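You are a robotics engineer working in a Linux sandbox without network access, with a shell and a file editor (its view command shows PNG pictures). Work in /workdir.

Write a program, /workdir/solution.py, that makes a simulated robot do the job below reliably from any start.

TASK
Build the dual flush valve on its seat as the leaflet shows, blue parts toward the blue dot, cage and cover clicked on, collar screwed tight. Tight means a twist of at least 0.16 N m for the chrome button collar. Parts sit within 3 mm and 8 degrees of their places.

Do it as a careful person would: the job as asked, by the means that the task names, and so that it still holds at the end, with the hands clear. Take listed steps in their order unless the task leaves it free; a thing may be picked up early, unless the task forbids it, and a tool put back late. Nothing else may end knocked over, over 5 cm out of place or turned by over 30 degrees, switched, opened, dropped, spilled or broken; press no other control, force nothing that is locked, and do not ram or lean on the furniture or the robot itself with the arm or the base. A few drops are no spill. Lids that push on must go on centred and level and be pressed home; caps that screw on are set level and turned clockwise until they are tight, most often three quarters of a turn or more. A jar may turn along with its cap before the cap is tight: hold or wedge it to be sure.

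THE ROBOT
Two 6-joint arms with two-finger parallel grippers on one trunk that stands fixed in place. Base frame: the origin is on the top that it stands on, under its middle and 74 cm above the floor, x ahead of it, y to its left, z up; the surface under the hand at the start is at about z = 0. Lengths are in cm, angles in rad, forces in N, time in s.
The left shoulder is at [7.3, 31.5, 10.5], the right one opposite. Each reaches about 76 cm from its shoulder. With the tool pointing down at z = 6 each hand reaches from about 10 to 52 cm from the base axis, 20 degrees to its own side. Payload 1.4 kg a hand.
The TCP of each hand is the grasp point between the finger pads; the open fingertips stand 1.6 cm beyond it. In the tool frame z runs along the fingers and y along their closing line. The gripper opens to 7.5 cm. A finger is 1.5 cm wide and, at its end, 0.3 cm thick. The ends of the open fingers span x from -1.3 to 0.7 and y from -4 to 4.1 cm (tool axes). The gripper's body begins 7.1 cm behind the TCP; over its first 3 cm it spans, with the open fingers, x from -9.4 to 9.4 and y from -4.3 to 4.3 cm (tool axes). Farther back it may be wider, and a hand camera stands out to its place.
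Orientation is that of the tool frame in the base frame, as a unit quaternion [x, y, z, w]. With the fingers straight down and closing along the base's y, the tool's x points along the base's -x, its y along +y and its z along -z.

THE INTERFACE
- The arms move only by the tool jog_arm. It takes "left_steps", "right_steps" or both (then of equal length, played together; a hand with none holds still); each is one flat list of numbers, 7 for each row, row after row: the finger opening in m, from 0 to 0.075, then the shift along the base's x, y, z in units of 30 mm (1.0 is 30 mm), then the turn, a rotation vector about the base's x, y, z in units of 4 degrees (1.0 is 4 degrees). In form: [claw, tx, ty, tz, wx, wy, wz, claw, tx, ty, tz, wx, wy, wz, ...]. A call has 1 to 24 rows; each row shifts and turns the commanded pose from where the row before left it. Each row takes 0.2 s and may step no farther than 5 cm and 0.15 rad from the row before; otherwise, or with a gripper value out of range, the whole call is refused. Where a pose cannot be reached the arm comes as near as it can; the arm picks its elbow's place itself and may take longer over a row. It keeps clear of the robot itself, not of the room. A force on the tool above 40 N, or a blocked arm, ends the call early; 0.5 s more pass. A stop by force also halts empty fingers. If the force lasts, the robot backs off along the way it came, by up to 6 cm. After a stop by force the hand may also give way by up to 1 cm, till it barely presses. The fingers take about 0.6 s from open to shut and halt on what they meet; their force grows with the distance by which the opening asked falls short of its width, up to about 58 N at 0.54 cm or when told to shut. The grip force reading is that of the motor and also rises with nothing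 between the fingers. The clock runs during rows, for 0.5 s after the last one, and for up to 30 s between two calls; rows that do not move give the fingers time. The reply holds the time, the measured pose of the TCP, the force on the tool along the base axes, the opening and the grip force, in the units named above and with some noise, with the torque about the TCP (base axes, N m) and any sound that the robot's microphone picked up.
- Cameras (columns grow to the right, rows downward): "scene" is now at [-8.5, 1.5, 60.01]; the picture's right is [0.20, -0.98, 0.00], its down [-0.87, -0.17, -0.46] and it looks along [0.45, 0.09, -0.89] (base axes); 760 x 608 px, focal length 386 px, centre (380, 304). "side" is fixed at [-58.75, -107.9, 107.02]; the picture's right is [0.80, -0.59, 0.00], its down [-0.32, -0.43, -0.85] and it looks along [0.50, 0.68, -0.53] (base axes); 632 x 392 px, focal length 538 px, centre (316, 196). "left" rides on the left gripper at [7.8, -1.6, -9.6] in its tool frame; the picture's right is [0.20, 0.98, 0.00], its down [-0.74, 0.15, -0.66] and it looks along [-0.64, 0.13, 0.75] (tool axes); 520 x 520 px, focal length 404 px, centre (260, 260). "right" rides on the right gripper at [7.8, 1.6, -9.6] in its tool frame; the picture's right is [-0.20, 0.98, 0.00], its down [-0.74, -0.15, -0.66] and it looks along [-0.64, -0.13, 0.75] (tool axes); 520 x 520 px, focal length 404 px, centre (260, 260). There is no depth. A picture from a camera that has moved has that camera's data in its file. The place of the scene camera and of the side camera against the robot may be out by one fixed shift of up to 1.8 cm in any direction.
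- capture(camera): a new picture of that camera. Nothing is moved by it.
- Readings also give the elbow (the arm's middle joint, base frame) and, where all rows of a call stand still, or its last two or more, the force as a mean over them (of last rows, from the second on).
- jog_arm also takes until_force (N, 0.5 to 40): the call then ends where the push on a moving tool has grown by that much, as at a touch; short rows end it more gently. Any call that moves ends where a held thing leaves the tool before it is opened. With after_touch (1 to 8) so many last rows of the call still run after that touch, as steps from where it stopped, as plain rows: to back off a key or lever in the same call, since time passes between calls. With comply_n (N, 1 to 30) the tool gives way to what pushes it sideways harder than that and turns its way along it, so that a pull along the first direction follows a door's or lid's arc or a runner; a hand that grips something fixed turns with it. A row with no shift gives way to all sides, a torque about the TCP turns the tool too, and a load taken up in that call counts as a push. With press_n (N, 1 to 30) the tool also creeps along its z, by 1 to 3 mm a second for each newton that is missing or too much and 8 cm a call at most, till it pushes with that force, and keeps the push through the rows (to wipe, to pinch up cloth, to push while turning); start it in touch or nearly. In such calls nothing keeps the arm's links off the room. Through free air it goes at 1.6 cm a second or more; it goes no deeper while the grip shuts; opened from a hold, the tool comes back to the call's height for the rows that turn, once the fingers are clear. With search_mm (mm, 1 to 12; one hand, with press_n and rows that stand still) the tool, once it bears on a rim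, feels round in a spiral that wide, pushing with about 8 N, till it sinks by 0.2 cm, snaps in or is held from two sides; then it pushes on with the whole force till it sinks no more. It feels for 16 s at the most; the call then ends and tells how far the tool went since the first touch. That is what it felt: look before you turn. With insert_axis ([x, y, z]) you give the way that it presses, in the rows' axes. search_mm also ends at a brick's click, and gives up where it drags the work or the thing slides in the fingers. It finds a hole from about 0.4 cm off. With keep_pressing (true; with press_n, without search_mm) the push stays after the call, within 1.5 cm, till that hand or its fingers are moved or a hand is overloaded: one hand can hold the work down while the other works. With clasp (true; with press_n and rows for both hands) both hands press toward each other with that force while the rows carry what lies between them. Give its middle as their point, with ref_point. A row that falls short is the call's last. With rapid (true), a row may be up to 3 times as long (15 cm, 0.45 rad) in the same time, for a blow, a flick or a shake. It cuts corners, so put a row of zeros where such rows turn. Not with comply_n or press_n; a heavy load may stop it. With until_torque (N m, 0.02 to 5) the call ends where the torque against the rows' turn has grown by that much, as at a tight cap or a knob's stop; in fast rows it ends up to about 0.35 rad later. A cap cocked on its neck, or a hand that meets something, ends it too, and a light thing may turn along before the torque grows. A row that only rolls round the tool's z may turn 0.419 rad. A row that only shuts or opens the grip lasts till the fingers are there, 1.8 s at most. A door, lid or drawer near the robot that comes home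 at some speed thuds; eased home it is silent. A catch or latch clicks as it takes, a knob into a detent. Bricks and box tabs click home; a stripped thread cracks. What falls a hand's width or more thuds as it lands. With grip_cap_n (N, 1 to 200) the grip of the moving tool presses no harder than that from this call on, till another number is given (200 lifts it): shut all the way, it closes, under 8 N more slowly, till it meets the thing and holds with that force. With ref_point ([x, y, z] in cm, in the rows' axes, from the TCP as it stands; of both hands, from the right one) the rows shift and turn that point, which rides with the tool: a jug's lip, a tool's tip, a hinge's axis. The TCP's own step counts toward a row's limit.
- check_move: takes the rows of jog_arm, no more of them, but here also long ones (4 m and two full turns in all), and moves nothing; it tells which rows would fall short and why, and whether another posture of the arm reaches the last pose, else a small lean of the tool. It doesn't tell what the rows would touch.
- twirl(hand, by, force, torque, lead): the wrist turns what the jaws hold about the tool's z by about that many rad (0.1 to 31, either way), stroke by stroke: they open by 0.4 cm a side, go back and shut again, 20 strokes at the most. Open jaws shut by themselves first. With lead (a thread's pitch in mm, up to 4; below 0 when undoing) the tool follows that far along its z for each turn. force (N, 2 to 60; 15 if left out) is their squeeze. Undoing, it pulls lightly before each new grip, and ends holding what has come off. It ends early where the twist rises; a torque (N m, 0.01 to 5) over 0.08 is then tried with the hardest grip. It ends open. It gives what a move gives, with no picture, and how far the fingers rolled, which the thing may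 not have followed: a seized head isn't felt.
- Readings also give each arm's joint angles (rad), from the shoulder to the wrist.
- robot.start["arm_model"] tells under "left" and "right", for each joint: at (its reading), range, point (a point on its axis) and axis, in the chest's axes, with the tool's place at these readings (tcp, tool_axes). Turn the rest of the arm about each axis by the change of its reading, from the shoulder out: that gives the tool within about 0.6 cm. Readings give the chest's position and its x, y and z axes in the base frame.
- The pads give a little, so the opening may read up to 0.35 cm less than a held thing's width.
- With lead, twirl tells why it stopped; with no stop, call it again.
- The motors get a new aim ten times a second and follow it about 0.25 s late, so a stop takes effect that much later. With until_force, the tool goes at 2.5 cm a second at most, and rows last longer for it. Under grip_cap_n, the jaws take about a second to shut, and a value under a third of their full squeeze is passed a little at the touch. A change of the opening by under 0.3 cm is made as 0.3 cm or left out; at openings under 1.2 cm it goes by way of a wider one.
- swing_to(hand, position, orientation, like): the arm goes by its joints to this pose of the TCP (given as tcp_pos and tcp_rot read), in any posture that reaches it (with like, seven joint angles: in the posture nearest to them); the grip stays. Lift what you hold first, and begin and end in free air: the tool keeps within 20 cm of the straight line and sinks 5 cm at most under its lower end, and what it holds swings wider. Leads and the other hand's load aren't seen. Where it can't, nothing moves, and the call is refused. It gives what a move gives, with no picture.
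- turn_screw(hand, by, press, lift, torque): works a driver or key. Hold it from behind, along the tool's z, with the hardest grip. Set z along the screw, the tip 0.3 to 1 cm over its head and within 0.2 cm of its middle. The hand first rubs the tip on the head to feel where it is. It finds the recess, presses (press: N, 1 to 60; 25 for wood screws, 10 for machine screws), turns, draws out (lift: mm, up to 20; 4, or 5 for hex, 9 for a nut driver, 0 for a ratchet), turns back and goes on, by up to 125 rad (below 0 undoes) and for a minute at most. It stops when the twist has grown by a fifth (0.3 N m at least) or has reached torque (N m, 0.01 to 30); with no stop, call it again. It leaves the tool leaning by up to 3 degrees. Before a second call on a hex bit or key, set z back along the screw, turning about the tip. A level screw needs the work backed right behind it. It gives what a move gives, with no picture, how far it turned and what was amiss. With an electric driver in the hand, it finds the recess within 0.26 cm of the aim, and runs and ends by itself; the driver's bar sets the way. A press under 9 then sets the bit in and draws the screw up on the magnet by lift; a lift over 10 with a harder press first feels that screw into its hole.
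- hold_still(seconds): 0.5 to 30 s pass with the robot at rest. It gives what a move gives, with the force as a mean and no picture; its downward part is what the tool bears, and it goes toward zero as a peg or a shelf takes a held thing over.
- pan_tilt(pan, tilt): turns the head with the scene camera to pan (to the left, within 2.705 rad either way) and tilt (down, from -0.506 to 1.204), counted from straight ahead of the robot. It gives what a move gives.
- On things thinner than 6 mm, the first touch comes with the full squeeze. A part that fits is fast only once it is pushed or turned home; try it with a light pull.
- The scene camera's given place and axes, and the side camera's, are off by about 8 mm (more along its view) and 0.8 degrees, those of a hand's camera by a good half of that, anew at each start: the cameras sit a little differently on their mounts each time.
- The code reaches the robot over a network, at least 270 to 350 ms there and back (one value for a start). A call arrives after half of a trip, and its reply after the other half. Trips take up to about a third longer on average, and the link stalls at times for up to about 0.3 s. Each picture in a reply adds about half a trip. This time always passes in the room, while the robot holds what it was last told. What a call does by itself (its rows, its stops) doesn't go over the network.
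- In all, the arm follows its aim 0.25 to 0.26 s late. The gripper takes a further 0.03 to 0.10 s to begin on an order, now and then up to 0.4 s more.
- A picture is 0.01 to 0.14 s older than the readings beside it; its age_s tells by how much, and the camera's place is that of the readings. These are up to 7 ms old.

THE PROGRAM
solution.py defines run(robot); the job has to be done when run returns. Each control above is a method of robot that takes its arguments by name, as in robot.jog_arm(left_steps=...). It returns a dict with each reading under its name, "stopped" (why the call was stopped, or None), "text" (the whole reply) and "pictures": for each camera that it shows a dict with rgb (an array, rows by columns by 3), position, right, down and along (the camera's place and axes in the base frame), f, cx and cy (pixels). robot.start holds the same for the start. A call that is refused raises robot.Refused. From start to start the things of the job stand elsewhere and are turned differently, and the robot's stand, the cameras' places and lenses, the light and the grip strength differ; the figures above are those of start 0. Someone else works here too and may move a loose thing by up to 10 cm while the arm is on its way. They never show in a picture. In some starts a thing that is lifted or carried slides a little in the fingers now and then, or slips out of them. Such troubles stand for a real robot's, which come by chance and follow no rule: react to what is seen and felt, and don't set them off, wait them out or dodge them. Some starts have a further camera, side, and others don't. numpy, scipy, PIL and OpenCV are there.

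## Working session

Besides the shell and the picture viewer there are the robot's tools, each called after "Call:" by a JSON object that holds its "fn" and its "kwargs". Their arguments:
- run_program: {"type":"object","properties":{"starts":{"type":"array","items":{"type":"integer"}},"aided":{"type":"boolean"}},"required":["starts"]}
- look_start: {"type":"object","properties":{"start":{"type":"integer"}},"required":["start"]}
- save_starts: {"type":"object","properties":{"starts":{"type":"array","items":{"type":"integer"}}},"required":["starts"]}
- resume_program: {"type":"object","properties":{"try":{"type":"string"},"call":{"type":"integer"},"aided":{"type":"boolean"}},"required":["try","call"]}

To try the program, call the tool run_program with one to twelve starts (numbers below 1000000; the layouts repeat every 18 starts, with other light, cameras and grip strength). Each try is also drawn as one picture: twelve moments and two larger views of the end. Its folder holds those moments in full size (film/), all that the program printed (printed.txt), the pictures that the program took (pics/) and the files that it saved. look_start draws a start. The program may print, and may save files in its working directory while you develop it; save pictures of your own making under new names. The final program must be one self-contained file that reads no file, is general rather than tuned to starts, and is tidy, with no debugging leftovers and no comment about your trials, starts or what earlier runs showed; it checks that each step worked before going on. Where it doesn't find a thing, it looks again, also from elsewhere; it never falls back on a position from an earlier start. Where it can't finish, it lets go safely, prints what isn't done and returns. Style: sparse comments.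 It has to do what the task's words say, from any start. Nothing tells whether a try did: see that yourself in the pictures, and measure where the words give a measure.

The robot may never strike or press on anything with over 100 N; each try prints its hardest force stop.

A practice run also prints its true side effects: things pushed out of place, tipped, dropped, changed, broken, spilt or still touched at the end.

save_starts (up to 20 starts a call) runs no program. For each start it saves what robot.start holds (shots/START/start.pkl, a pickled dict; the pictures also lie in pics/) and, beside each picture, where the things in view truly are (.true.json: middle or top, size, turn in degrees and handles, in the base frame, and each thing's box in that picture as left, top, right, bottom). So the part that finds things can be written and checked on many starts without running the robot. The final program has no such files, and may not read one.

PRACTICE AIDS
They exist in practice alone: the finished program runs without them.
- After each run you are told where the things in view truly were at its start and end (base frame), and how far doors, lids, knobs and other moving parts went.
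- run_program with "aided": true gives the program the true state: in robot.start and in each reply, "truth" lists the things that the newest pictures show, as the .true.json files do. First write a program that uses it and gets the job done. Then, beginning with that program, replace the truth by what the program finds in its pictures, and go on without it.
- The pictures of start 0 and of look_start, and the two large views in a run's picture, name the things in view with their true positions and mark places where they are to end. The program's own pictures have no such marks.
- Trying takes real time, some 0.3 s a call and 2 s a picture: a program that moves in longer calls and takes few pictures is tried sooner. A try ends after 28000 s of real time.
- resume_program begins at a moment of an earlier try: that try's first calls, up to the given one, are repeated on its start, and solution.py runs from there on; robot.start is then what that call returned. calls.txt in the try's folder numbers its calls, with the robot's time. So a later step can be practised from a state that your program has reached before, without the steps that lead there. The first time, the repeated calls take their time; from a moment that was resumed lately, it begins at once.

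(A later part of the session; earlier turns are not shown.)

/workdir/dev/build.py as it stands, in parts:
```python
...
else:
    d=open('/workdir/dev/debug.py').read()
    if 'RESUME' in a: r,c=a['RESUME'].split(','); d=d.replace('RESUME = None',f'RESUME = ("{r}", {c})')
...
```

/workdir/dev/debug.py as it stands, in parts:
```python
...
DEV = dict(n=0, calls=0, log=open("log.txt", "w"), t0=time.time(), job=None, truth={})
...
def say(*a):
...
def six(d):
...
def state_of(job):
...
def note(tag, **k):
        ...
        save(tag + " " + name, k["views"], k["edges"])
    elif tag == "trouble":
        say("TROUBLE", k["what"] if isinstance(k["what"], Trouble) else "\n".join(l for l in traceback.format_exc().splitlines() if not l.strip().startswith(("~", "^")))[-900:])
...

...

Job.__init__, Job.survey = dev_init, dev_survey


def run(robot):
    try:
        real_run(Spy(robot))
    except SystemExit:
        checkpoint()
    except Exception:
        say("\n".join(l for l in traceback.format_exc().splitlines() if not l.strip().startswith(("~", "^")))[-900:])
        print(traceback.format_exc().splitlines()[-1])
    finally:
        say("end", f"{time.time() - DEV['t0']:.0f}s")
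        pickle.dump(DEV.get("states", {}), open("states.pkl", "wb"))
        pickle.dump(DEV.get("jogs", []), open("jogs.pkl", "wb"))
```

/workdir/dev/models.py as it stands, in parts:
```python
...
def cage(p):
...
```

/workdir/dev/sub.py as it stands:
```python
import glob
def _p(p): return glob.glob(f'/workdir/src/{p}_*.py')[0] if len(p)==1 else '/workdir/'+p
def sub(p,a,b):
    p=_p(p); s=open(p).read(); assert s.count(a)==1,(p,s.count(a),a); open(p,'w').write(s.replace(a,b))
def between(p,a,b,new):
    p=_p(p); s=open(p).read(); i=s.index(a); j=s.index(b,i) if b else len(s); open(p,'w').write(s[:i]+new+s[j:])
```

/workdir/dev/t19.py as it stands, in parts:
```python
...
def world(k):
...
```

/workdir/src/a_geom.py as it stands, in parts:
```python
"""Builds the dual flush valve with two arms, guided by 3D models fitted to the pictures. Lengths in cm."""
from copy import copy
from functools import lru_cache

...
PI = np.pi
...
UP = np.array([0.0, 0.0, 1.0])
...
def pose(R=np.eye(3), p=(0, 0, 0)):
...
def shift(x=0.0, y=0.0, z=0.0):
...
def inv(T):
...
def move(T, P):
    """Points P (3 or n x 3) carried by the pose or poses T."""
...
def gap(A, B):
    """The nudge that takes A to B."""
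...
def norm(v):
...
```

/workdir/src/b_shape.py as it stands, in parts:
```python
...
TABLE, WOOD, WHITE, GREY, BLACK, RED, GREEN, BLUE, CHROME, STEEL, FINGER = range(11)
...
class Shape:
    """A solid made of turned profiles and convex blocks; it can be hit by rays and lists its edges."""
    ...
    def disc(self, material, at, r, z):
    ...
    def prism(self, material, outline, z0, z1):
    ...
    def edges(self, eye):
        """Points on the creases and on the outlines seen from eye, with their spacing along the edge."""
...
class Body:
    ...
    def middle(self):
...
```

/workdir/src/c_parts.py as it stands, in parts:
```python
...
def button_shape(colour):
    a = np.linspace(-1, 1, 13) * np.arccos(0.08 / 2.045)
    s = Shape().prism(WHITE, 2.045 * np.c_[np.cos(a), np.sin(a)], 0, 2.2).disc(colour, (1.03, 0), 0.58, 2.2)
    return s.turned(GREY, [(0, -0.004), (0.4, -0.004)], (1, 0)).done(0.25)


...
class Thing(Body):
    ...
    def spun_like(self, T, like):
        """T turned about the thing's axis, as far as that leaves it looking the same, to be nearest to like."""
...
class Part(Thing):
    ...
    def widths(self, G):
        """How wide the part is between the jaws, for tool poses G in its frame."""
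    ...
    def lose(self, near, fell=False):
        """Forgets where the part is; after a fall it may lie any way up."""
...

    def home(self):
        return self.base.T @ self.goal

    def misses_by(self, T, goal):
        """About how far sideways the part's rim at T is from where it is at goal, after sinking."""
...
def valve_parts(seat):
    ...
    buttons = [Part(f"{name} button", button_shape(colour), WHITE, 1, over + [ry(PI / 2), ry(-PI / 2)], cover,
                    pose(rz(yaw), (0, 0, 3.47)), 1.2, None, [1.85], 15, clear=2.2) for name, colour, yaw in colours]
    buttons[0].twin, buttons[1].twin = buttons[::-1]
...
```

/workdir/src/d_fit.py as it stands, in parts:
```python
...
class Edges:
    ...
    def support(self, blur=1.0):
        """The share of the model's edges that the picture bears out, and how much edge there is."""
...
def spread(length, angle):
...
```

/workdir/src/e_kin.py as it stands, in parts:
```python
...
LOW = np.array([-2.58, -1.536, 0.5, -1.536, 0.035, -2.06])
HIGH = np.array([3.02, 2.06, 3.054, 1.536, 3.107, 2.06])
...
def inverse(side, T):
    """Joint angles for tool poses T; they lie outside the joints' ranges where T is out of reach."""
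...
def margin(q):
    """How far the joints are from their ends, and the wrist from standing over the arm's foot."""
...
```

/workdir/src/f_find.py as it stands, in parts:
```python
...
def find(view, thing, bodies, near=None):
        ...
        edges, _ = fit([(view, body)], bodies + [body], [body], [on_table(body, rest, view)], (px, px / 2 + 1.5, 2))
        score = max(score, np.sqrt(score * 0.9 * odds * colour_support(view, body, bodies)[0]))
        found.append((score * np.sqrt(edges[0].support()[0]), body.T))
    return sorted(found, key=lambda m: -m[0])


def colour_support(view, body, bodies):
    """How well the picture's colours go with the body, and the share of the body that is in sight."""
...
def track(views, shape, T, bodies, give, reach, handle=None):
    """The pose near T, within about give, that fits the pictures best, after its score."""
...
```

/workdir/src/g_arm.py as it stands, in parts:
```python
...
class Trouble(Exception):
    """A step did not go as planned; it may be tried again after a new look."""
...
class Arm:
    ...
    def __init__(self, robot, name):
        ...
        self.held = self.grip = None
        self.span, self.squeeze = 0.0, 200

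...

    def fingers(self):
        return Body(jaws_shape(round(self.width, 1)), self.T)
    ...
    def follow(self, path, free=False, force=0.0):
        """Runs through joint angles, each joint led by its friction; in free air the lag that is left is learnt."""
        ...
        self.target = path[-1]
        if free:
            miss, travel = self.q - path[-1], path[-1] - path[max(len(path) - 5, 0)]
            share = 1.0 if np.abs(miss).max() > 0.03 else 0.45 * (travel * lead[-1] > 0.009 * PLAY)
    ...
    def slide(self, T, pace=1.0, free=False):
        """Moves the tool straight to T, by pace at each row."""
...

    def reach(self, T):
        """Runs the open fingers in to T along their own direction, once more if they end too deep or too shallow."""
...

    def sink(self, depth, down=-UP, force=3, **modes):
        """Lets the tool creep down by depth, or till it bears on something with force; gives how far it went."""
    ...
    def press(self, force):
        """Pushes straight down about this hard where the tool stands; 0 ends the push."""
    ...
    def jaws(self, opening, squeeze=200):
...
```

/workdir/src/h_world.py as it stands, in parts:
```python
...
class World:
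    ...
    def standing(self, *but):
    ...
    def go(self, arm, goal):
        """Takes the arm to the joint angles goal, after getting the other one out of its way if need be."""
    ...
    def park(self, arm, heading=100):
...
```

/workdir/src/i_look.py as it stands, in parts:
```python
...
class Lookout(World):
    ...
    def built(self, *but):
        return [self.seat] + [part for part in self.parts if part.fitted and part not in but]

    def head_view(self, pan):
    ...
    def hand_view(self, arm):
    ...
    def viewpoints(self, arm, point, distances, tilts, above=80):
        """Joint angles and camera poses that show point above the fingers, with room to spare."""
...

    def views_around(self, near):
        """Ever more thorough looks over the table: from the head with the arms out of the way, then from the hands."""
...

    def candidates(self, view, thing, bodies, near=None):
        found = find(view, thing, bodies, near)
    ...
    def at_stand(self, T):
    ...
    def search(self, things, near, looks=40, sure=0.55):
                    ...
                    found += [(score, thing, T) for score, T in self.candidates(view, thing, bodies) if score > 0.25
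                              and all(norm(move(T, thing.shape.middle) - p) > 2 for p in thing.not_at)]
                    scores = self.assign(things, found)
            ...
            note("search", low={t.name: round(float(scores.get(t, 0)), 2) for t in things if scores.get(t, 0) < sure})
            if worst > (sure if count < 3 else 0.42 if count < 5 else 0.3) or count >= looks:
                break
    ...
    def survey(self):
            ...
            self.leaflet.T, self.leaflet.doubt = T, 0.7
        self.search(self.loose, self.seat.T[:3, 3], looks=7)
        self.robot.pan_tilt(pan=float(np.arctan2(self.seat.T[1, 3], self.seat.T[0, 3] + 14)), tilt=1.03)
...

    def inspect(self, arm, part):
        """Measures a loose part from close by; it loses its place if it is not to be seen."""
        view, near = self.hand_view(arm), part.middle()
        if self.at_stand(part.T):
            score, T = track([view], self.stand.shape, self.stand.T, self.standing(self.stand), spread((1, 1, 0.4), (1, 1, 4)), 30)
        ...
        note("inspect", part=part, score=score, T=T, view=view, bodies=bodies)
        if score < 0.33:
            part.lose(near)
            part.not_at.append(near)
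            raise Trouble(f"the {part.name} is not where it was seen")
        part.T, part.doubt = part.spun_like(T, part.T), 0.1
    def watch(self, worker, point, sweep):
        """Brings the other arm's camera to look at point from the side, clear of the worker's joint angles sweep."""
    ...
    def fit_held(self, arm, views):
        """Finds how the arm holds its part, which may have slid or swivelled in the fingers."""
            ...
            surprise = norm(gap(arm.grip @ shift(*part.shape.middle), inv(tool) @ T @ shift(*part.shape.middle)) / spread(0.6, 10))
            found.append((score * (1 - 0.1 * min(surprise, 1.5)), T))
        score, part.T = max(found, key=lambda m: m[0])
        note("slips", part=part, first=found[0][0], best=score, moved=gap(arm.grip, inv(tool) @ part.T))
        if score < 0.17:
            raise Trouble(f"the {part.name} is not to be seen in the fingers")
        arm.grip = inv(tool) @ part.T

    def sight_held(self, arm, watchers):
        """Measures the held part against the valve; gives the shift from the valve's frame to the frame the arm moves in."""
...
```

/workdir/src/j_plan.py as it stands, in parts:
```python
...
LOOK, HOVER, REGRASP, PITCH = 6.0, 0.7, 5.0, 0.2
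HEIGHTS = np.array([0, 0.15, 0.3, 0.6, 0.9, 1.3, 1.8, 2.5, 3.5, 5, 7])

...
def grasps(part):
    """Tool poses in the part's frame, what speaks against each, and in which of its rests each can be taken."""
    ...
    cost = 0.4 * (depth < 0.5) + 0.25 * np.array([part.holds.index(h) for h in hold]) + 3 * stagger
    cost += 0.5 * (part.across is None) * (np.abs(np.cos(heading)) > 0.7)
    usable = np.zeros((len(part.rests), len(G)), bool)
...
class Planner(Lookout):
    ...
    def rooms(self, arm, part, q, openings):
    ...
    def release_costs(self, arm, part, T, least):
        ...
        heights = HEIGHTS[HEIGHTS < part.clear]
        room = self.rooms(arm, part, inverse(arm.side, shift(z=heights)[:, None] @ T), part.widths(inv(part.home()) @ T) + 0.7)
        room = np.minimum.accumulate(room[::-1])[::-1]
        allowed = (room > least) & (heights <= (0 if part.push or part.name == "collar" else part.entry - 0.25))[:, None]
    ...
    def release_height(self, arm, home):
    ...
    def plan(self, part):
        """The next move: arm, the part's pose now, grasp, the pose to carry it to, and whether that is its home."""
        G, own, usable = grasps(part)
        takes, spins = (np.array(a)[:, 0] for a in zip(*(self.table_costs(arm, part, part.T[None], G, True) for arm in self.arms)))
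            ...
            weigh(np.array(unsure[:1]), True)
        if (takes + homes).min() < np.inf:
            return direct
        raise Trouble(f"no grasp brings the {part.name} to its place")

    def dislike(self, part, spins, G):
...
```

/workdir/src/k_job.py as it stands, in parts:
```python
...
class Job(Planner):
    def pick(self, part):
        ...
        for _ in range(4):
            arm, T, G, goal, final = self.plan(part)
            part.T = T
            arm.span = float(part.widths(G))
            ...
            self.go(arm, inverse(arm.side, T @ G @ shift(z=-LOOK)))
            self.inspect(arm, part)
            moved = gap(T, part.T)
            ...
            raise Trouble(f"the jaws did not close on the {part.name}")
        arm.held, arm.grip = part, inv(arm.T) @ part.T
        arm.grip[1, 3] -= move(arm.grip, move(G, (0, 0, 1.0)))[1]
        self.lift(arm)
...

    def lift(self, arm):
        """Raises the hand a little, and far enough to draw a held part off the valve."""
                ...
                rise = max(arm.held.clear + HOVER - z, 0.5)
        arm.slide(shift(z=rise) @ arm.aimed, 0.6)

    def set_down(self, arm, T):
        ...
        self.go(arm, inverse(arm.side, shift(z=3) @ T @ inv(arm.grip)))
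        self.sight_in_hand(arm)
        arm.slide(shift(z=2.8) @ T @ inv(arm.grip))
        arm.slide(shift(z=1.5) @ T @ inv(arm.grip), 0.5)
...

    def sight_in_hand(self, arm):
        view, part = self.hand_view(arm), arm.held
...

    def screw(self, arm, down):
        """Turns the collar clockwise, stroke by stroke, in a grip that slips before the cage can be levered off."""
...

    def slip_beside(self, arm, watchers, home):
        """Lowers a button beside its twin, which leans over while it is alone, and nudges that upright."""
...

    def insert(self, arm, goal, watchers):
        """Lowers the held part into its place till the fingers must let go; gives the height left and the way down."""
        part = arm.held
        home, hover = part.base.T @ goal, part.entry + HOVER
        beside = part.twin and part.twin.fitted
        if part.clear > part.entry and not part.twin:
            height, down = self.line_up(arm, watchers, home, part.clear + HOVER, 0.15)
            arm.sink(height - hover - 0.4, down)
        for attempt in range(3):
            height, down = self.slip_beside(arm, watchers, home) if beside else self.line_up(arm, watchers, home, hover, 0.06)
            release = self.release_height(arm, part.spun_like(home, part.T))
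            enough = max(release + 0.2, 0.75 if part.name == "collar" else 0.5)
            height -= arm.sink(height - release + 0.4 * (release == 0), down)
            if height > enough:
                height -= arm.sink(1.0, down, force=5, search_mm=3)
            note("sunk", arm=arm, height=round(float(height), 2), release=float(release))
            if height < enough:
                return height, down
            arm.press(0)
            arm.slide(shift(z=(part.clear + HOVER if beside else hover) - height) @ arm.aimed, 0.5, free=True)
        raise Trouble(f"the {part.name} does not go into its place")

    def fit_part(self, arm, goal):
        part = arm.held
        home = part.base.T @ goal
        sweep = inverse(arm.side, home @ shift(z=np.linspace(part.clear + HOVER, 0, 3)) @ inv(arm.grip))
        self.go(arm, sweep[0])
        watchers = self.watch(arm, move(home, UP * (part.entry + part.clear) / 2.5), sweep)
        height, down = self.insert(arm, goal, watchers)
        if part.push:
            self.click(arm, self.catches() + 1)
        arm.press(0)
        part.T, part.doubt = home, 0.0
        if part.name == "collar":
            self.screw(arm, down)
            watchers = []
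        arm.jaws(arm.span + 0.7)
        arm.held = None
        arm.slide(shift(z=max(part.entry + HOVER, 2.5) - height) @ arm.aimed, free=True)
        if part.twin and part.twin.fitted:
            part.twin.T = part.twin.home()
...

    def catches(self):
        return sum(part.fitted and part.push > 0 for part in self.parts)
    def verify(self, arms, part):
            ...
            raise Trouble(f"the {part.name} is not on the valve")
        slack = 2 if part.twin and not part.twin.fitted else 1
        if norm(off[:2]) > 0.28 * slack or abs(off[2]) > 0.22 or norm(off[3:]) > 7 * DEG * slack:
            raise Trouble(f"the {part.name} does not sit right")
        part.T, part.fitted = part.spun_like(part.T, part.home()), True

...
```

```bash
cd /workdir && python3 - <<'E'
import sys; sys.path.insert(0,'/workdir/dev')
from sub import *
# --- model
sub('c','''    s = Shape().prism(WHITE, 2.045 * np.c_[np.cos(a), np.sin(a)], 0, 2.2).disc(colour, (1.03, 0), 0.58, 2.2)
''','''    s = Shape().prism(WHITE, 2.045 * np.c_[np.cos(a), np.sin(a)], 1.2, 2.2).disc(colour, (1.03, 0), 0.58, 2.2)
    half = [(1.96, 0.56), (1.68, 1.17), (1, 1.78), (0.08, 1.6)]
    s.prism(WHITE, [(x, -y) for x, y in half[::-1]] + [(2.04, 0)] + half, 0, 1.2)
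''')
sub('c','''1.2, None, [1.85], 15, clear=2.2)''','''1.2, None, [1.9], 20, clear=2.2)''')
# --- finding
sub('f','''        score = max(score, np.sqrt(score * 0.9 * odds * colour_support(view, body, bodies)[0]))
        found.append((score * np.sqrt(edges[0].support()[0]), body.T))''','''        colour, in_sight = colour_support(view, body, bodies)
        score = max(score, np.sqrt(score * 0.9 * odds * colour))
        found.append((score * np.sqrt(edges[0].support()[0] * min(in_sight / 0.6, 1)), body.T))''')
# --- arm
between('g','    def reach(self, T):','    def sink(','''    def run_in(self, T, approach):
        """Runs up to T from the offset approach, so that every joint arrives in motion and its lag is learnt."""
        q = inverse(self.side, T)
        if margin(q) < 0.04:
            raise Trouble(f"the {self.name} arm cannot reach that far")
        run_up = q - inverse(self.side, pose(p=approach) @ T)
        run_up = np.where(run_up < -1e-6, -1, 1) * np.maximum(np.abs(run_up), 0.012)
        self.follow(np.clip(q - np.outer((1, 1, 1 / 2, 1 / 6, 0), run_up), LOW + 0.02, HIGH - 0.02), free=True)

    def rise(self, height):
        """Goes straight up, or as nearly so as the joints allow."""
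        path = inverse(self.side, shift(z=np.linspace(0, height, int(height / 0.6) + 2)[1:]) @ self.aimed)
        self.follow(np.clip(path, LOW + 0.04, HIGH - 0.04))

    def reach(self, T):
        """Runs the open fingers in to T along their own direction, once more if they end too deep or too shallow."""
        self.slide(T @ shift(z=-3.2), 1.5, free=True)
        for _ in range(4):
            self.run_in(T @ shift(z=-2.4), -0.8 * T[:3, 2])
            self.slide(T, 0.4, free=True)
            miss = gap(T, self.T)[:3] @ T[:3, :3]
            note("reach", arm=self, miss=gap(T, self.T))
            if norm(miss / (0.3, 0.4, 0.15)) < 1 or self.touches():
                break
            self.slide(T @ shift(z=-2.4), 0.8)
        else:
            self.slide(T, 0.4, free=True)
        if norm(gap(T, self.T)[:3]) > 0.6:
            self.slide(self.aimed @ shift(z=-3), free=True)
            raise Trouble(f"the {self.name} hand was held up on its way in")

    def settle(self, T, within, approach):
        """Brings the held part to T precisely; backs off if it meets something."""
        for attempt in range(12):
            self.run_in(T @ inv(self.grip), approach)
            note("settle", arm=self, q=((self.q - self.target) * 1e3).round(1), miss=gap(T, self.T @ self.grip))
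            if self.touches():
                return self.rise(1.5)
            if self.held.misses_by(self.T @ self.grip, T) < within * (0.85 + 0.04 * attempt):
                break

''')
sub('g','''        if free:
            miss,''','''        if free and not self.touches():
            miss,''')
sub('g','''    def fingers(self):''','''    def touches(self):
        return self.force[2] > 5.5

    def fingers(self):''')
sub('g','''        self.span, self.squeeze = 0.0, 200''','''        self.span, self.squeeze, self.match = 0.0, 200, 1.0''')
# --- looking
sub('i','''        return [self.seat] + [part for part in self.parts if part.fitted and part not in but]''',
'''        return [self.seat] + [part for part in self.parts if part.fitted and not part.twin and part not in but]''')
between('i','    def views_around(','    def candidates(','''    def close_view(self, spot):
        """A hand's picture of a spot on the table, or None if neither hand gets there."""
        for arm in self.arms[::1 if spot[1] > 0 else -1]:
            q, _ = self.viewpoints(arm, spot, (26, 32), (-20, -10, 0, 10, 20))
            for goal in q[np.argsort(np.abs(q[:, 4:] - (PI / 2, 0)).sum(1))[:2]]:
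                with suppress(Trouble):
                    self.go(arm, goal)
                    return self.hand_view(arm)
        return None

    def views_around(self, near):
        """Ever more thorough looks over the table: from the head with the arms out of the way, and from the hands."""
        ahead = np.arctan2(near[1], near[0] + 14)
        behind_arms = sorted([(13, 49, 0), (13, -49, 0)], key=lambda p: norm(p - near))
        anywhere = sorted([(x, y, 0) for x in (10, 27, 44) for y in range(-60, 61, 20)], key=lambda p: norm(p - near))
        for heading, pans, spots in ((100, (ahead, ahead + 0.6, ahead - 0.6), [near * [1, 1, 0]] + behind_arms),
                                     (140, (0.6, -0.6), []), (20, (0.9, -0.9), anywhere)):
            for arm in self.arms:
                self.park(arm, heading)
            for pan in pans:
                yield self.head_view(pan)
            yield from filter(None, (self.close_view(np.array(spot, float)) for spot in spots))

''')
sub('a','''from copy import copy
''','''from contextlib import suppress
from copy import copy
''')
sub('i','''                              and all(norm(move(T, thing.shape.middle) - p) > 2 for p in thing.not_at)]''',
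'''                              and sum(norm(move(T, thing.shape.middle) - p) < 2 for p in thing.not_at) < 2]''')
sub('i','''0.42 if count < 5 else 0.3)''','''0.42 if count < 6 else 0.3)''')
sub('i','''looks=7)''','''looks=10)''')
sub('i','''    def inspect(self, arm, part):
        """Measures a loose part from close by; it loses its place if it is not to be seen."""
        view, near = self.hand_view(arm), part.middle()
''','''    def inspect(self, view, part):
        """Measures a loose part in a hand's picture; it loses its place if it is not to be seen."""
        near = part.middle()
''')
sub('i','''        if score < 0.33:
            part.lose(near)
            part.not_at.append(near)
''','''        if score < (0.16 if part in self.rods and self.at_stand(T) else 0.33):
            part.miss()
''')
sub('c','''    def home(self):''','''    def miss(self):
        """Notes that the part is not to be had where it was thought to be."""
        self.not_at.append(self.middle())
        self.lose(self.middle())

    def home(self):''')
sub('i','''            found.append((score * (1 - 0.1 * min(surprise, 1.5)), T))
''','''            found.append((score * (1 - 0.1 * min(surprise, 1.5)), T))
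            if found[0][0] > min(0.95 * arm.match, 0.62):
                break
''')
sub('i','''        arm.grip = inv(tool) @ part.T

    def sight_held''','''        arm.grip, arm.match = inv(tool) @ part.T, score

    def sight_held''')
# --- planning
sub('j','HEIGHTS = np.array([0, 0.15, 0.3, 0.6, 0.9,','HEIGHTS = np.array([0, 0.15, 0.3, 0.45, 0.6, 0.75, 0.9,')
sub('j','''        room = self.rooms(arm, part, inverse(arm.side, shift(z=heights)[:, None] @ T), part.widths(inv(part.home()) @ T) + 0.7)
''','''        q, widths = inverse(arm.side, shift(z=heights)[:, None] @ T), part.widths(inv(part.home()) @ T)
        room = self.rooms(arm, part, q, widths + 0.7)
        if part.beside():
            room = np.minimum(room, self.rooms(arm, part, q, widths)) + 0.1
''')
sub('c','''    def home(self):''','''    def beside(self):
        """Whether it has to go in beside its twin."""
        return bool(self.twin and self.twin.fitted)

    def home(self):''')
sub('j','''        if (takes + homes).min() < np.inf:
            return direct
        raise Trouble(f"no grasp brings the {part.name} to its place")
''','''        return direct if (takes + homes).min() < np.inf else None
''')
sub('j','''the pose to carry it to, and whether that is its home."""
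        G, own''','''the pose to carry it to, and whether that is its home; or None."""
        G, own''')
# --- job
sub('k','''            arm, T, G, goal, final = self.plan(part)
''','''            arm, T, G, goal, final = self.plan(part) or self.make_room(part)
''')
sub('k','self.inspect(arm, part)','self.inspect(self.hand_view(arm), part)')
sub('k','''        arm.held, arm.grip = part, inv(arm.T) @ part.T
''','''        arm.held, arm.grip, arm.match = part, inv(arm.T) @ part.T, 1.0
''')
sub('k','''    def lift(self, arm):''','''    def make_room(self, part):
        """For a part that no grasp will take: measures it and its neighbours from close by and plans again."""
        view = self.close_view(part.middle())
        if view:
            self.inspect(view, part)
            for thing in self.standing(part, self.leaflet):
                if thing.doubt > 0.2 and norm(thing.middle() - part.middle()) < 14:
                    score, T = track([view], thing.shape, thing.T, self.standing(thing), spread((0.6, 0.6, 0.4), 4), 25)
                    if score > 0.4:
                        thing.T, thing.doubt = T, 0.1
        plan = view and self.plan(part)
        if not plan:
            part.miss()
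            raise Trouble(f"no grasp brings the {part.name} to its place")
        return plan

    def lift(self, arm):''')
sub('k','''        arm.slide(shift(z=rise) @ arm.aimed, 0.6)
''','''        arm.rise(rise)
''')
sub('k','''        self.sight_in_hand(arm)
        arm.slide(shift(z=2.8)''','''        self.fit_held(arm, [self.hand_view(arm)])
        arm.slide(shift(z=2.8)''')
between('k','    def sight_in_hand(','    def screw(','''    def line_up(self, arm, watchers, home, height, within, approach=0.6 * UP):
        """Holds the part over its home at about this height; gives the true height and the way down."""
        part = arm.held
        for attempt in range(6):
            local = self.sight_held(arm, watchers)
            goal = (part.spun_like(home, part.T) if part.turns == 0 else home) @ shift(z=height)
            note("hover", part=part, off=gap(goal, part.T))
            near = abs(part.T[2, 3] - goal[2, 3]) < 0.5
            if attempt and near and part.misses_by(part.T, goal) < within * (1.2 + 0.15 * attempt + 2 * (attempt > 3)):
                return move(inv(home), part.T[:3, 3])[2], -(local @ home)[:3, 2]
            arm.settle(local @ goal, within, approach)
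        raise Trouble(f"the {part.name} cannot be lined up")

''')
between('k','    def slip_beside(','    def catches(','''    def insert(self, arm, goal, watchers):
        """Lowers the held part into its place till the fingers must let go; gives the height left and the way down."""
        part = arm.held
        home, hover, approach = part.base.T @ goal, part.entry + HOVER, 0.6 * UP
        if part.beside():
            # A lone button leans over its twin's place, so the twin comes in aslant and nudges it upright.
            hover, approach = part.entry + 0.35, home[:3, :3] @ (0.9, 0, 1.35)
            self.line_up(arm, watchers, pose(p=approach) @ home, hover, 0.2)
        elif part.clear > part.entry and not part.twin:
            height, down = self.line_up(arm, watchers, home, part.clear + HOVER, 0.15)
            arm.sink(height - hover - 0.4, down)
        for attempt in range(3):
            height, down = self.line_up(arm, watchers, home, hover, 0.06, approach)
            release = self.release_height(arm, part.spun_like(home, part.T))
            enough = max(release + 0.2, 0.9 if part.twin else 0.75 if part.name == "collar" else 0.5)
            height -= arm.sink(height - release + 0.4 * (release == 0 or part.beside()), down)
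            askew = 0.0
            if height > enough:
                arm.sink(1.0, down, force=5, search_mm=3)
                self.sight_held(arm, watchers)
                height = move(inv(home), part.T[:3, 3])[2]
                askew = part.misses_by(part.T, part.spun_like(home, part.T) @ shift(z=height))
            note("sunk", arm=arm, height=round(float(height), 2), release=float(release), askew=round(askew, 2))
            if height < enough and askew < 0.6:
                return height, down
            arm.press(0)
            arm.rise(max(hover + approach[2] - height, 1.0))
        raise Trouble(f"the {part.name} does not go into its place")

    def fit_part(self, arm, goal):
        part = arm.held
        home = part.base.T @ goal
        heights = np.r_[part.clear + HOVER + np.array([1.5, 0.8, 0]), part.clear / 2, 0]
        sweep = inverse(arm.side, home @ shift(z=heights) @ inv(arm.grip))
        sweep = sweep[(margin(sweep) > 0.08) | (np.arange(5) > 1)]
        self.go(arm, sweep[0])
        watchers = self.watch(arm, move(home, UP * (part.entry + part.clear) / 2.5), sweep)
        height, down = self.insert(arm, goal, watchers)
        if part.push:
            self.click(arm, self.catches() + 1)
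        arm.press(0)
        part.T, part.doubt = home, 0.0
        if part.name == "collar":
            self.screw(arm, down)
            watchers = []
        arm.jaws(arm.span + 0.7)
        arm.held = None
        arm.rise(max(part.entry + HOVER, 2.5) - height)
        self.verify([arm] + watchers, part)
        if part.beside():
            self.verify([arm] + watchers, part.twin)

''')
sub('k','''        slack = 2 if part.twin and not part.twin.fitted else 1''','''        slack = 2 if part.twin and not part.beside() else 1''')
sub('k','''        part.T, part.fitted = part.spun_like(part.T, part.home()), True''','''        part.T, part.fitted = part.home() if part.twin else part.spun_like(part.T, part.home()), True''')
sub('dev/debug.py','''    elif tag == "trouble":''','''    elif tag == "slips":
        if k["best"] > k["first"] * 1.03 or k["best"] < 0.3:
            say("SLIP", name, "%.2f -> %.2f" % (k["first"], k["best"]), six(k["moved"]))
    elif tag == "trouble":''')
sub('dev/debug.py','''Job.__init__, Job.survey = dev_init, dev_survey
''','''Job.__init__, Job.survey = dev_init, dev_survey


def hook(name):
    real = getattr(Job, name)

    def hooked(self, *a, **k):
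        DEV.setdefault("looks", {})[DEV["calls"], name] = pickle.dumps((state_of(self), [[getattr(y, "name", None) for y in x] if isinstance(x, list) else None if isinstance(x, View) else getattr(x, "name", x) for x in a]))
        return real(self, *a, **k)
    setattr(Job, name, hooked)


for n in ("sight_held", "inspect", "sight_placed", "plan", "search"):
    hook(n)
''')
sub('dev/debug.py','''        pickle.dump(DEV.get("jogs", []), open("jogs.pkl", "wb"))''','''        pickle.dump(DEV.get("jogs", []), open("jogs.pkl", "wb"))
        pickle.dump(DEV.get("looks", {}), open("looks.pkl", "wb"))''')
E
cat dev/t19.py; python3 dev/build.py
```

```text
from lib import *
import lib
class R:
    def __init__(s,st): s.start=st
def world(k):
    st=pickle.load(open(f'../shots/{k}/start.pkl','rb')); w=Planner(R(st)); v=View(st['pictures']['scene']); tr=start_truth(k)
    w.leaflet.T=find_leaflet(v,w.leaflet,[])[1]; w.leaflet.doubt=0.7
    for t in [w.seat]+w.loose[:2]:
        t.T=find(v,t,w.standing())[0][1]
    for p in w.parts:
        n=short(p.name)
        if 'rod' in n:
            sg=np.sign(w.stand.T[1,0])*(1 if 'blue' in n else -1); p.T=w.stand.T@shift(2.1*sg,0,0.6)
        else: p.T=p.at_rest(tr[n]); p.doubt=0.5
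    return w
def show(tag,**k):
    if tag=='plan':
        G=k['G']; print(f"{k['part'].name[:1]+k['part'].name[-3:]}:{k['arm'].name[0]} {k['cost'][0]:.1f}+{k['cost'][1]:.1f} t{np.arctan2(-G[2,0],-G[2,2])/DEG:.0f}",end='')
        print("" if 'chain' not in k else f" via{len(k['chain'])}",end=' | ')
lib.note=show
if __name__=='__main__':
  for k in map(int,sys.argv[1:]):
    w=world(k); t0=time.time(); print(k,w.seat.T[:2,3].round(),end=' ')
    if k==int(sys.argv[1]): print([len(grasps(p)[0]) for p in w.parts])
    for p in w.parts:
        try:
            for i in range(6):
                arm,T,G,dest,rel=w.plan(p)
                if rel: break
                p.T=dest
        except Trouble as e: print('TROUBLE',e,end=' | ')
        p.T=p.home(); p.fitted=True; p.doubt=0
    print('%.0fs'%(time.time()-t0))
2316 lines
```

```bash
cd /workdir && python3 - <<'E'
import sys; sys.path.insert(0,'/workdir/dev')
from sub import *
between('g','        self.slide(T @ shift(z=-3.2), 1.5, free=True)\n','    def settle(','''        for _ in range(4):
            self.slide(T @ shift(z=-3.2), 1.2, free=True)
            self.run_in(T @ shift(z=-2.4), -0.8 * T[:3, 2])
            self.slide(T, 0.4, free=True)
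            miss = gap(T, self.T)[:3] @ T[:3, :3]
            note("reach", arm=self, miss=gap(T, self.T))
            if norm(miss / (0.3, 0.4, 0.15)) < 1 or self.touches():
                break
        if norm(miss) > 0.6:
            self.slide(self.aimed @ shift(z=-3), free=True)
            raise Trouble(f"the {self.name} hand was held up on its way in")

''')
sub('dev/t19.py','''                arm,T,G,dest,rel=w.plan(p)
                if rel: break''','''                arm,T,G,dest,rel=w.plan(p)
                if rel:
                    if p.twin: arm.held,arm.grip=p,inv(G); print('w%.1f r%.2f'%(p.widths(G),w.release_height(arm,p.base.T@dest)),end=' '); arm.held=None
                    break''')
sub('dev/t19.py','except Trouble as e','except (Trouble,TypeError) as e')
E
cd dev; (python3 t19.py 0 1 2 3 4 5 6 7 8 > /tmp/a.txt &  python3 t19.py 9 10 11 12 13 14 15 16 17 > /tmp/b.txt; wait); cat /tmp/a.txt /tmp/b.txt
```

```text
0 [26. 17.] [16, 129, 1922, 136, 136, 384, 68, 68, 78, 420, 420]
wher:l 0.7+1.1 t-0 | lube:l 0.0+0.0 t10 | cage:l 1.2+7.4 t-45 via1 | cage:l 0.6+0.5 t20 | boat:l 0.2+1.2 t20 | goat:l 0.2+0.1 t15 | cver:l 0.6+0.2 t15 | brod:l 0.2+0.3 t20 | grod:l 0.2+0.4 t20 | clar:l 0.8+2.1 t20 | bton:l 3.4+1.1 t25 | w4.0 r0.00 gton:l 0.7+3.4 t20 | w2.0 r0.90 10s
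1 [34. -8.] wher:l 1.0+1.2 t15 | lube:r 0.1+0.0 t10 | cage:r 0.2+14.1 t115 via2 | cage:l 1.0+7.8 t-55 via1 | cage:r 0.2+0.4 t20 | boat:r 0.2+0.5 t20 | goat:r 0.3+0.7 t20 | cver:r 0.5+0.3 t15 | brod:r 0.2+0.3 t20 | grod:r 0.2+0.4 t20 | clar:r 0.3+2.0 t25 | bton:l 2.0+2.9 t45 | w2.0 r0.00 gton:r 0.9+2.6 t30 | w4.1 r0.30 12s
2 [34. -3.] wher:r 0.8+1.1 t5 | lube:l 0.1+0.2 t15 | cage:r 0.0+14.3 t95 via2 | cage:r 1.2+7.9 t55 via1 | cage:r 0.4+0.5 t25 | boat:l 0.3+0.7 t25 | goat:r 0.2+0.6 t20 | cver:l 0.6+0.5 t20 | brod:r 0.2+0.5 t20 | grod:r 0.2+0.6 t20 | clar:r 0.3+2.2 t25 | bton:r 0.9+1.5 t30 | w2.0 r0.00 gton:l 1.6+5.0 t45 | w2.0 r0.90 12s
3 [32. -9.] wher:l 0.9+1.4 t10 | lube:l 0.2+0.2 t20 | cage:r 1.1+7.8 t-55 via1 | cage:r 0.6+0.3 t20 | boat:r 0.2+0.3 t20 | goat:r 0.2+0.7 t20 | cver:l 0.7+0.5 t25 | brod:r 0.2+0.2 t20 | grod:r 0.2+0.3 t20 | clar:r 0.2+2.1 t20 | bton:r 0.7+1.2 t25 | w2.0 r0.00 gton:r 1.0+2.5 t30 | w4.1 r0.30 10s
4 [28.  8.] wher:l 0.8+1.1 t5 | lube:l 0.0+0.0 t10 | cage:l 0.9+7.8 t-55 via1 | cage:l 0.4+0.4 t20 | boat:l 0.1+0.7 t15 | goat:l 0.1+0.2 t15 | cver:l 0.6+0.2 t15 | brod:l 0.2+0.2 t20 | grod:l 0.2+0.2 t20 | clar:r 0.5+2.5 t30 | bton:l 4.0+6.8 t-5 via1 | bton:l 0.6+1.2 t20 | w2.0 r0.00 gton:l 0.7+3.6 t25 | w2.0 r0.90 12s
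5 [29.  5.] wher:r 0.9+1.1 t10 | lube:l 0.0+0.0 t10 | cage:r 0.0+13.5 t95 via2 | cage:l 1.2+7.2 t-45 via1 | cage:l 0.2+0.6 t20 | boat:l 0.1+0.6 t15 | goat:l 0.1+5.4 t-0 via1 | goat:l 0.1+0.3 t15 | cver:l 0.6+0.3 t15 | brod:l 0.2+0.2 t20 | grod:r 0.4+0.5 t25 | clar:l 0.2+2.1 t20 | bton:l 0.9+1.3 t25 | w2.0 r0.00 gton:l 1.3+2.2 t20 | w4.1 r0.30 16s
6 [35. 23.] wher:l 0.7+1.1 t-0 | lube:l 0.5+0.0 t10 | cage:r 1.0+7.9 t-55 via1 | cage:l 0.3+0.5 t25 | boat:l 0.1+1.2 t15 | goat:l 0.1+0.5 t15 | cver:l 0.5+0.1 t15 | brod:l 0.2+0.2 t20 | grod:l 0.2+0.2 t20 | clar:l 0.2+2.0 t20 | bton:l 0.0+6.6 t-0 via1 | bton:l 0.7+0.7 t20 | w2.0 r0.00 gton:l 0.0+9.0 t-0 via1 | gton:l 0.7+3.1 t20 | w2.0 r0.90 10s
7 [33.  1.] wher:l 0.8+1.1 t5 | lube:r 0.1+0.1 t15 | cage:r 3.7+8.0 t-55 via1 | cage:r 0.4+0.5 t25 | boat:l 0.2+0.7 t20 | goat:r 0.2+0.6 t20 | cver:l 0.6+0.2 t20 | brod:r 0.3+0.5 t25 | grod:r 0.3+0.5 t25 | clar:r 0.3+2.5 t25 | bton:l 0.9+1.5 t30 | w2.0 r0.00 gton:r 0.0+8.5 t-0 via1 | gton:r 0.9+2.5 t30 | w4.1 r0.30 11s
8 [35. 12.] wher:l 0.7+1.1 t-0 | lube:l 0.0+0.0 t10 | cage:r 2.1+7.0 t-45 via1 | cage:l 0.2+0.3 t20 | boat:l 0.3+0.8 t25 | goat:l 0.1+0.4 t15 | cver:l 0.6+0.3 t15 | brod:l 0.2+0.2 t20 | grod:l 0.2+0.3 t20 | clar:r 0.6+4.3 t35 | bton:l 0.0+6.9 t5 via1 | bton:l 0.8+1.0 t20 | w2.0 r0.00 gton:r 1.3+9.6 t-25 via1 | gton:l 0.7+3.4 t20 | w2.0 r0.90 10s
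9 [34. -7.] [16, 129, 1922, 136, 136, 384, 68, 68, 78, 420, 420]
wher:r 0.8+1.1 t5 | lube:r 0.1+0.1 t15 | cage:r 0.3+13.7 t-95 via2 | cage:r 1.3+7.3 t-45 via1 | cage:r 0.6+0.4 t20 | boat:l 0.5+0.9 t20 | goat:r 0.3+0.7 t20 | cver:l 0.8+0.5 t25 | brod:r 0.2+0.3 t20 | grod:r 0.2+0.4 t20 | clar:r 0.4+2.0 t25 | bton:l 1.8+1.3 t35 | w4.1 r0.00 w3.8 r0.90 13s
10 [33.  1.] wher:l 0.8+1.1 t5 | lube:l 0.2+0.1 t15 | cage:l 0.3+13.6 t-85 via2 | cage:l 1.2+7.4 t-45 via1 | cage:l 0.4+0.5 t25 | boat:l 0.2+0.7 t20 | goat:r 0.2+0.6 t20 | cver:l 0.6+0.2 t20 | brod:r 0.3+0.5 t25 | grod:r 0.3+0.5 t25 | clar:l 0.3+2.2 t25 | bton:l 0.9+1.5 t25 | w2.0 r0.00 gton:r 1.1+4.0 t30 | w2.0 r0.90 11s
11 [ 34. -30.] wher:r 0.7+1.1 t-0 | lube:r 0.1+0.1 t15 | cage:r 0.1+13.4 t105 via2 | cage:l 1.2+7.0 t-45 via1 | cage:r 0.2+0.3 t20 | boat:r 0.2+1.0 t20 | goat:r 0.0+0.7 t10 | cver:r 0.6+0.1 t15 | brod:r 0.2+0.2 t20 | grod:r 0.2+0.2 t20 | clar:r 0.4+2.0 t20 | bton:r 0.6+0.7 t20 | w2.0 r0.00 gton:r 0.1+9.0 t10 via1 | gton:r 0.8+3.0 t20 | w2.0 r0.90 11s
12 [34.  2.] wher:l 0.8+1.1 t5 | lube:l 0.1+0.1 t15 | cage:r 0.1+14.0 t105 via2 | cage:l 1.2+7.4 t-45 via1 | cage:l 0.4+0.5 t25 | boat:l 0.2+0.7 t20 | goat:r 0.4+0.6 t25 | cver:l 0.6+0.2 t20 | brod:r 0.3+0.5 t25 | grod:r 0.3+0.6 t25 | clar:l 0.3+2.2 t25 | bton:l 0.8+1.4 t25 | w2.0 r0.00 gton:l 1.2+2.6 t35 | w4.1 r0.30 12s
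13 [34.  2.] wher:l 0.8+1.1 t5 | lube:l 0.1+0.1 t15 | TROUBLE cannot unpack non-iterable NoneType object | boat:l 0.2+0.7 t20 | goat:r 0.2+0.6 t20 | cver:l 0.7+0.2 t20 | brod:r 0.3+0.5 t25 | grod:r 0.3+0.6 t25 | clar:r 0.3+2.5 t25 | bton:l 1.3+1.3 t30 | w4.1 r0.00 gton:r 1.3+9.7 t35 via1 | gton:l 1.4+2.6 t35 | w4.1 r0.30 10s
14 [33. 12.] wher:l 0.9+1.1 t10 | lube:l 0.1+0.0 t10 | cage:l 0.8+7.8 t-55 via1 | cage:l 0.3+0.5 t20 | boat:l 0.1+0.9 t15 | goat:r 0.4+0.7 t25 | cver:l 0.5+0.2 t15 | brod:l 0.2+0.2 t20 | grod:l 0.2+0.3 t20 | clar:l 0.2+2.0 t20 | bton:l 0.9+3.1 t-20 | w4.1 r0.15 gton:l 0.6+3.4 t20 | w2.0 r0.90 10s
15 [28.  7.] wher:l 0.9+1.1 t10 | lube:l 0.3+0.0 t10 | cage:r 3.9+8.0 t-55 via1 | cage:r 0.4+0.5 t25 | boat:l 0.1+0.7 t15 | goat:l 0.1+0.2 t15 | cver:l 0.7+0.2 t15 | brod:l 0.2+0.2 t20 | grod:l 0.2+0.2 t20 | clar:r 0.4+2.5 t30 | bton:l 0.8+1.2 t25 | w2.0 r0.00 w2.0 r0.90 11s
16 [34. -6.] wher:l 1.0+1.2 t15 | lube:r 0.2+0.2 t20 | cage:r 1.7+7.9 t55 via1 | cage:r 0.3+0.6 t20 | boat:r 0.2+0.5 t20 | goat:r 0.2+0.7 t20 | cver:l 0.7+0.5 t25 | brod:r 0.2+0.3 t20 | grod:r 0.2+0.4 t20 | clar:r 0.3+2.0 t25 | bton:l 0.9+3.4 t35 | w2.0 r0.30 gton:r 0.1+8.8 t15 via1 | gton:r 1.0+2.6 t30 | w4.1 r0.30 10s
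17 [32. 21.] wher:l 1.1+1.6 t-10 | lube:l 0.0+0.0 t10 | cage:l 1.5+7.5 t-45 via1 | cage:l 0.3+0.8 t20 | boat:l 0.3+1.1 t10 | goat:l 0.1+0.3 t15 | cver:l 0.6+0.2 t15 | brod:l 0.2+0.2 t20 | grod:l 0.2+0.2 t20 | clar:l 0.2+2.1 t20 | w4.0 r0.15 gton:l 0.6+3.2 t20 | w2.0 r0.90 10s
```

```bash
cd /workdir && python3 - <<'E'
import sys; sys.path.insert(0,'/workdir/dev')
from sub import *
sub('j','cost += 0.5 * (part.across is None)','cost += 1.5 * (part.across is None)')
sub('k','''            enough = max(release + 0.2, 0.9 if part.twin else 0.75 if part.name == "collar" else 0.5)
''','''            enough = 1.0 if part.twin else max(release + 0.2, 0.75 if part.name == "collar" else 0.5)
''')
sub('k','''                arm.sink(1.0, down, force=5, search_mm=3)
                self.sight_held(arm, watchers)
''','''                arm.sink(1.0, down, force=5, search_mm=3)
            if height > enough or part.beside():
                self.sight_held(arm, watchers)
''')
E
cd dev; cat > t24.py <<'E'
from t19 import *
w=world(13); cage=w.parts[2]
for p in w.parts[:2]: p.T=p.home(); p.fitted=True; p.doubt=0
print(cage.T, {t.name:t.middle().round(1).tolist() for t in w.things})
G,own,usable=grasps(cage)
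for d in (0.5,0.1,0):
    for t in w.things: t.doubt=min(t.doubt,d)
    for arm in w.arms:
        print(d,arm.name,[np.sort(w.table_costs(arm,cage,cage.T[None],G,e)[0][0])[:3] for e in (False,True)])
    print(w.plan(cage) is None)
E
python3 t24.py; ls ../runs | grep start13; cp ../shots/13/pics/000_scene.png ../v/a.png
```

```text
[[ -0.91  -0.04   0.41  11.79]
 [ -0.41   0.08  -0.91 -11.87]
 [  0.    -1.    -0.09   3.57]
 [  0.     0.     0.     1.  ]] {'leaflet': [60.2, 5.7, 13.2], 'seat': [34.0, 1.7, 1.5], 'rod stand': [27.8, -22.0, 1.0], 'nest': [36.7, 16.9, 0.7], 'washer': [34.0, 1.7, 2.9], 'lift tube': [34.0, 1.7, 6.6], 'cage': [13.9, -16.6, 3.1], 'blue float': [47.7, 33.9, 2.1], 'green float': [45.9, -21.3, 1.3], 'cover': [30.0, 26.5, 1.2], 'blue push rod': [27.8, -19.9, 2.5], 'green push rod': [27.8, -24.1, 2.5], 'collar': [35.5, -30.7, 1.7], 'blue button': [41.8, 19.7, 1.1], 'green button': [57.5, -20.6, 1.1]}
0.5 left [array([0.2, 0.2, 0.2]), array([inf, inf, inf])]
0.5 right [array([0.13, 0.16, 0.21]), array([inf, inf, inf])]
True
0.1 left [array([0.2, 0.2, 0.2]), array([inf, inf, inf])]
0.1 right [array([0.13, 0.16, 0.21]), array([inf, inf, inf])]
True
0 left [array([0.2, 0.2, 0.2]), array([inf, inf, inf])]
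0 right [array([0.13, 0.16, 0.21]), array([inf, inf, inf])]
True
005_start13
```

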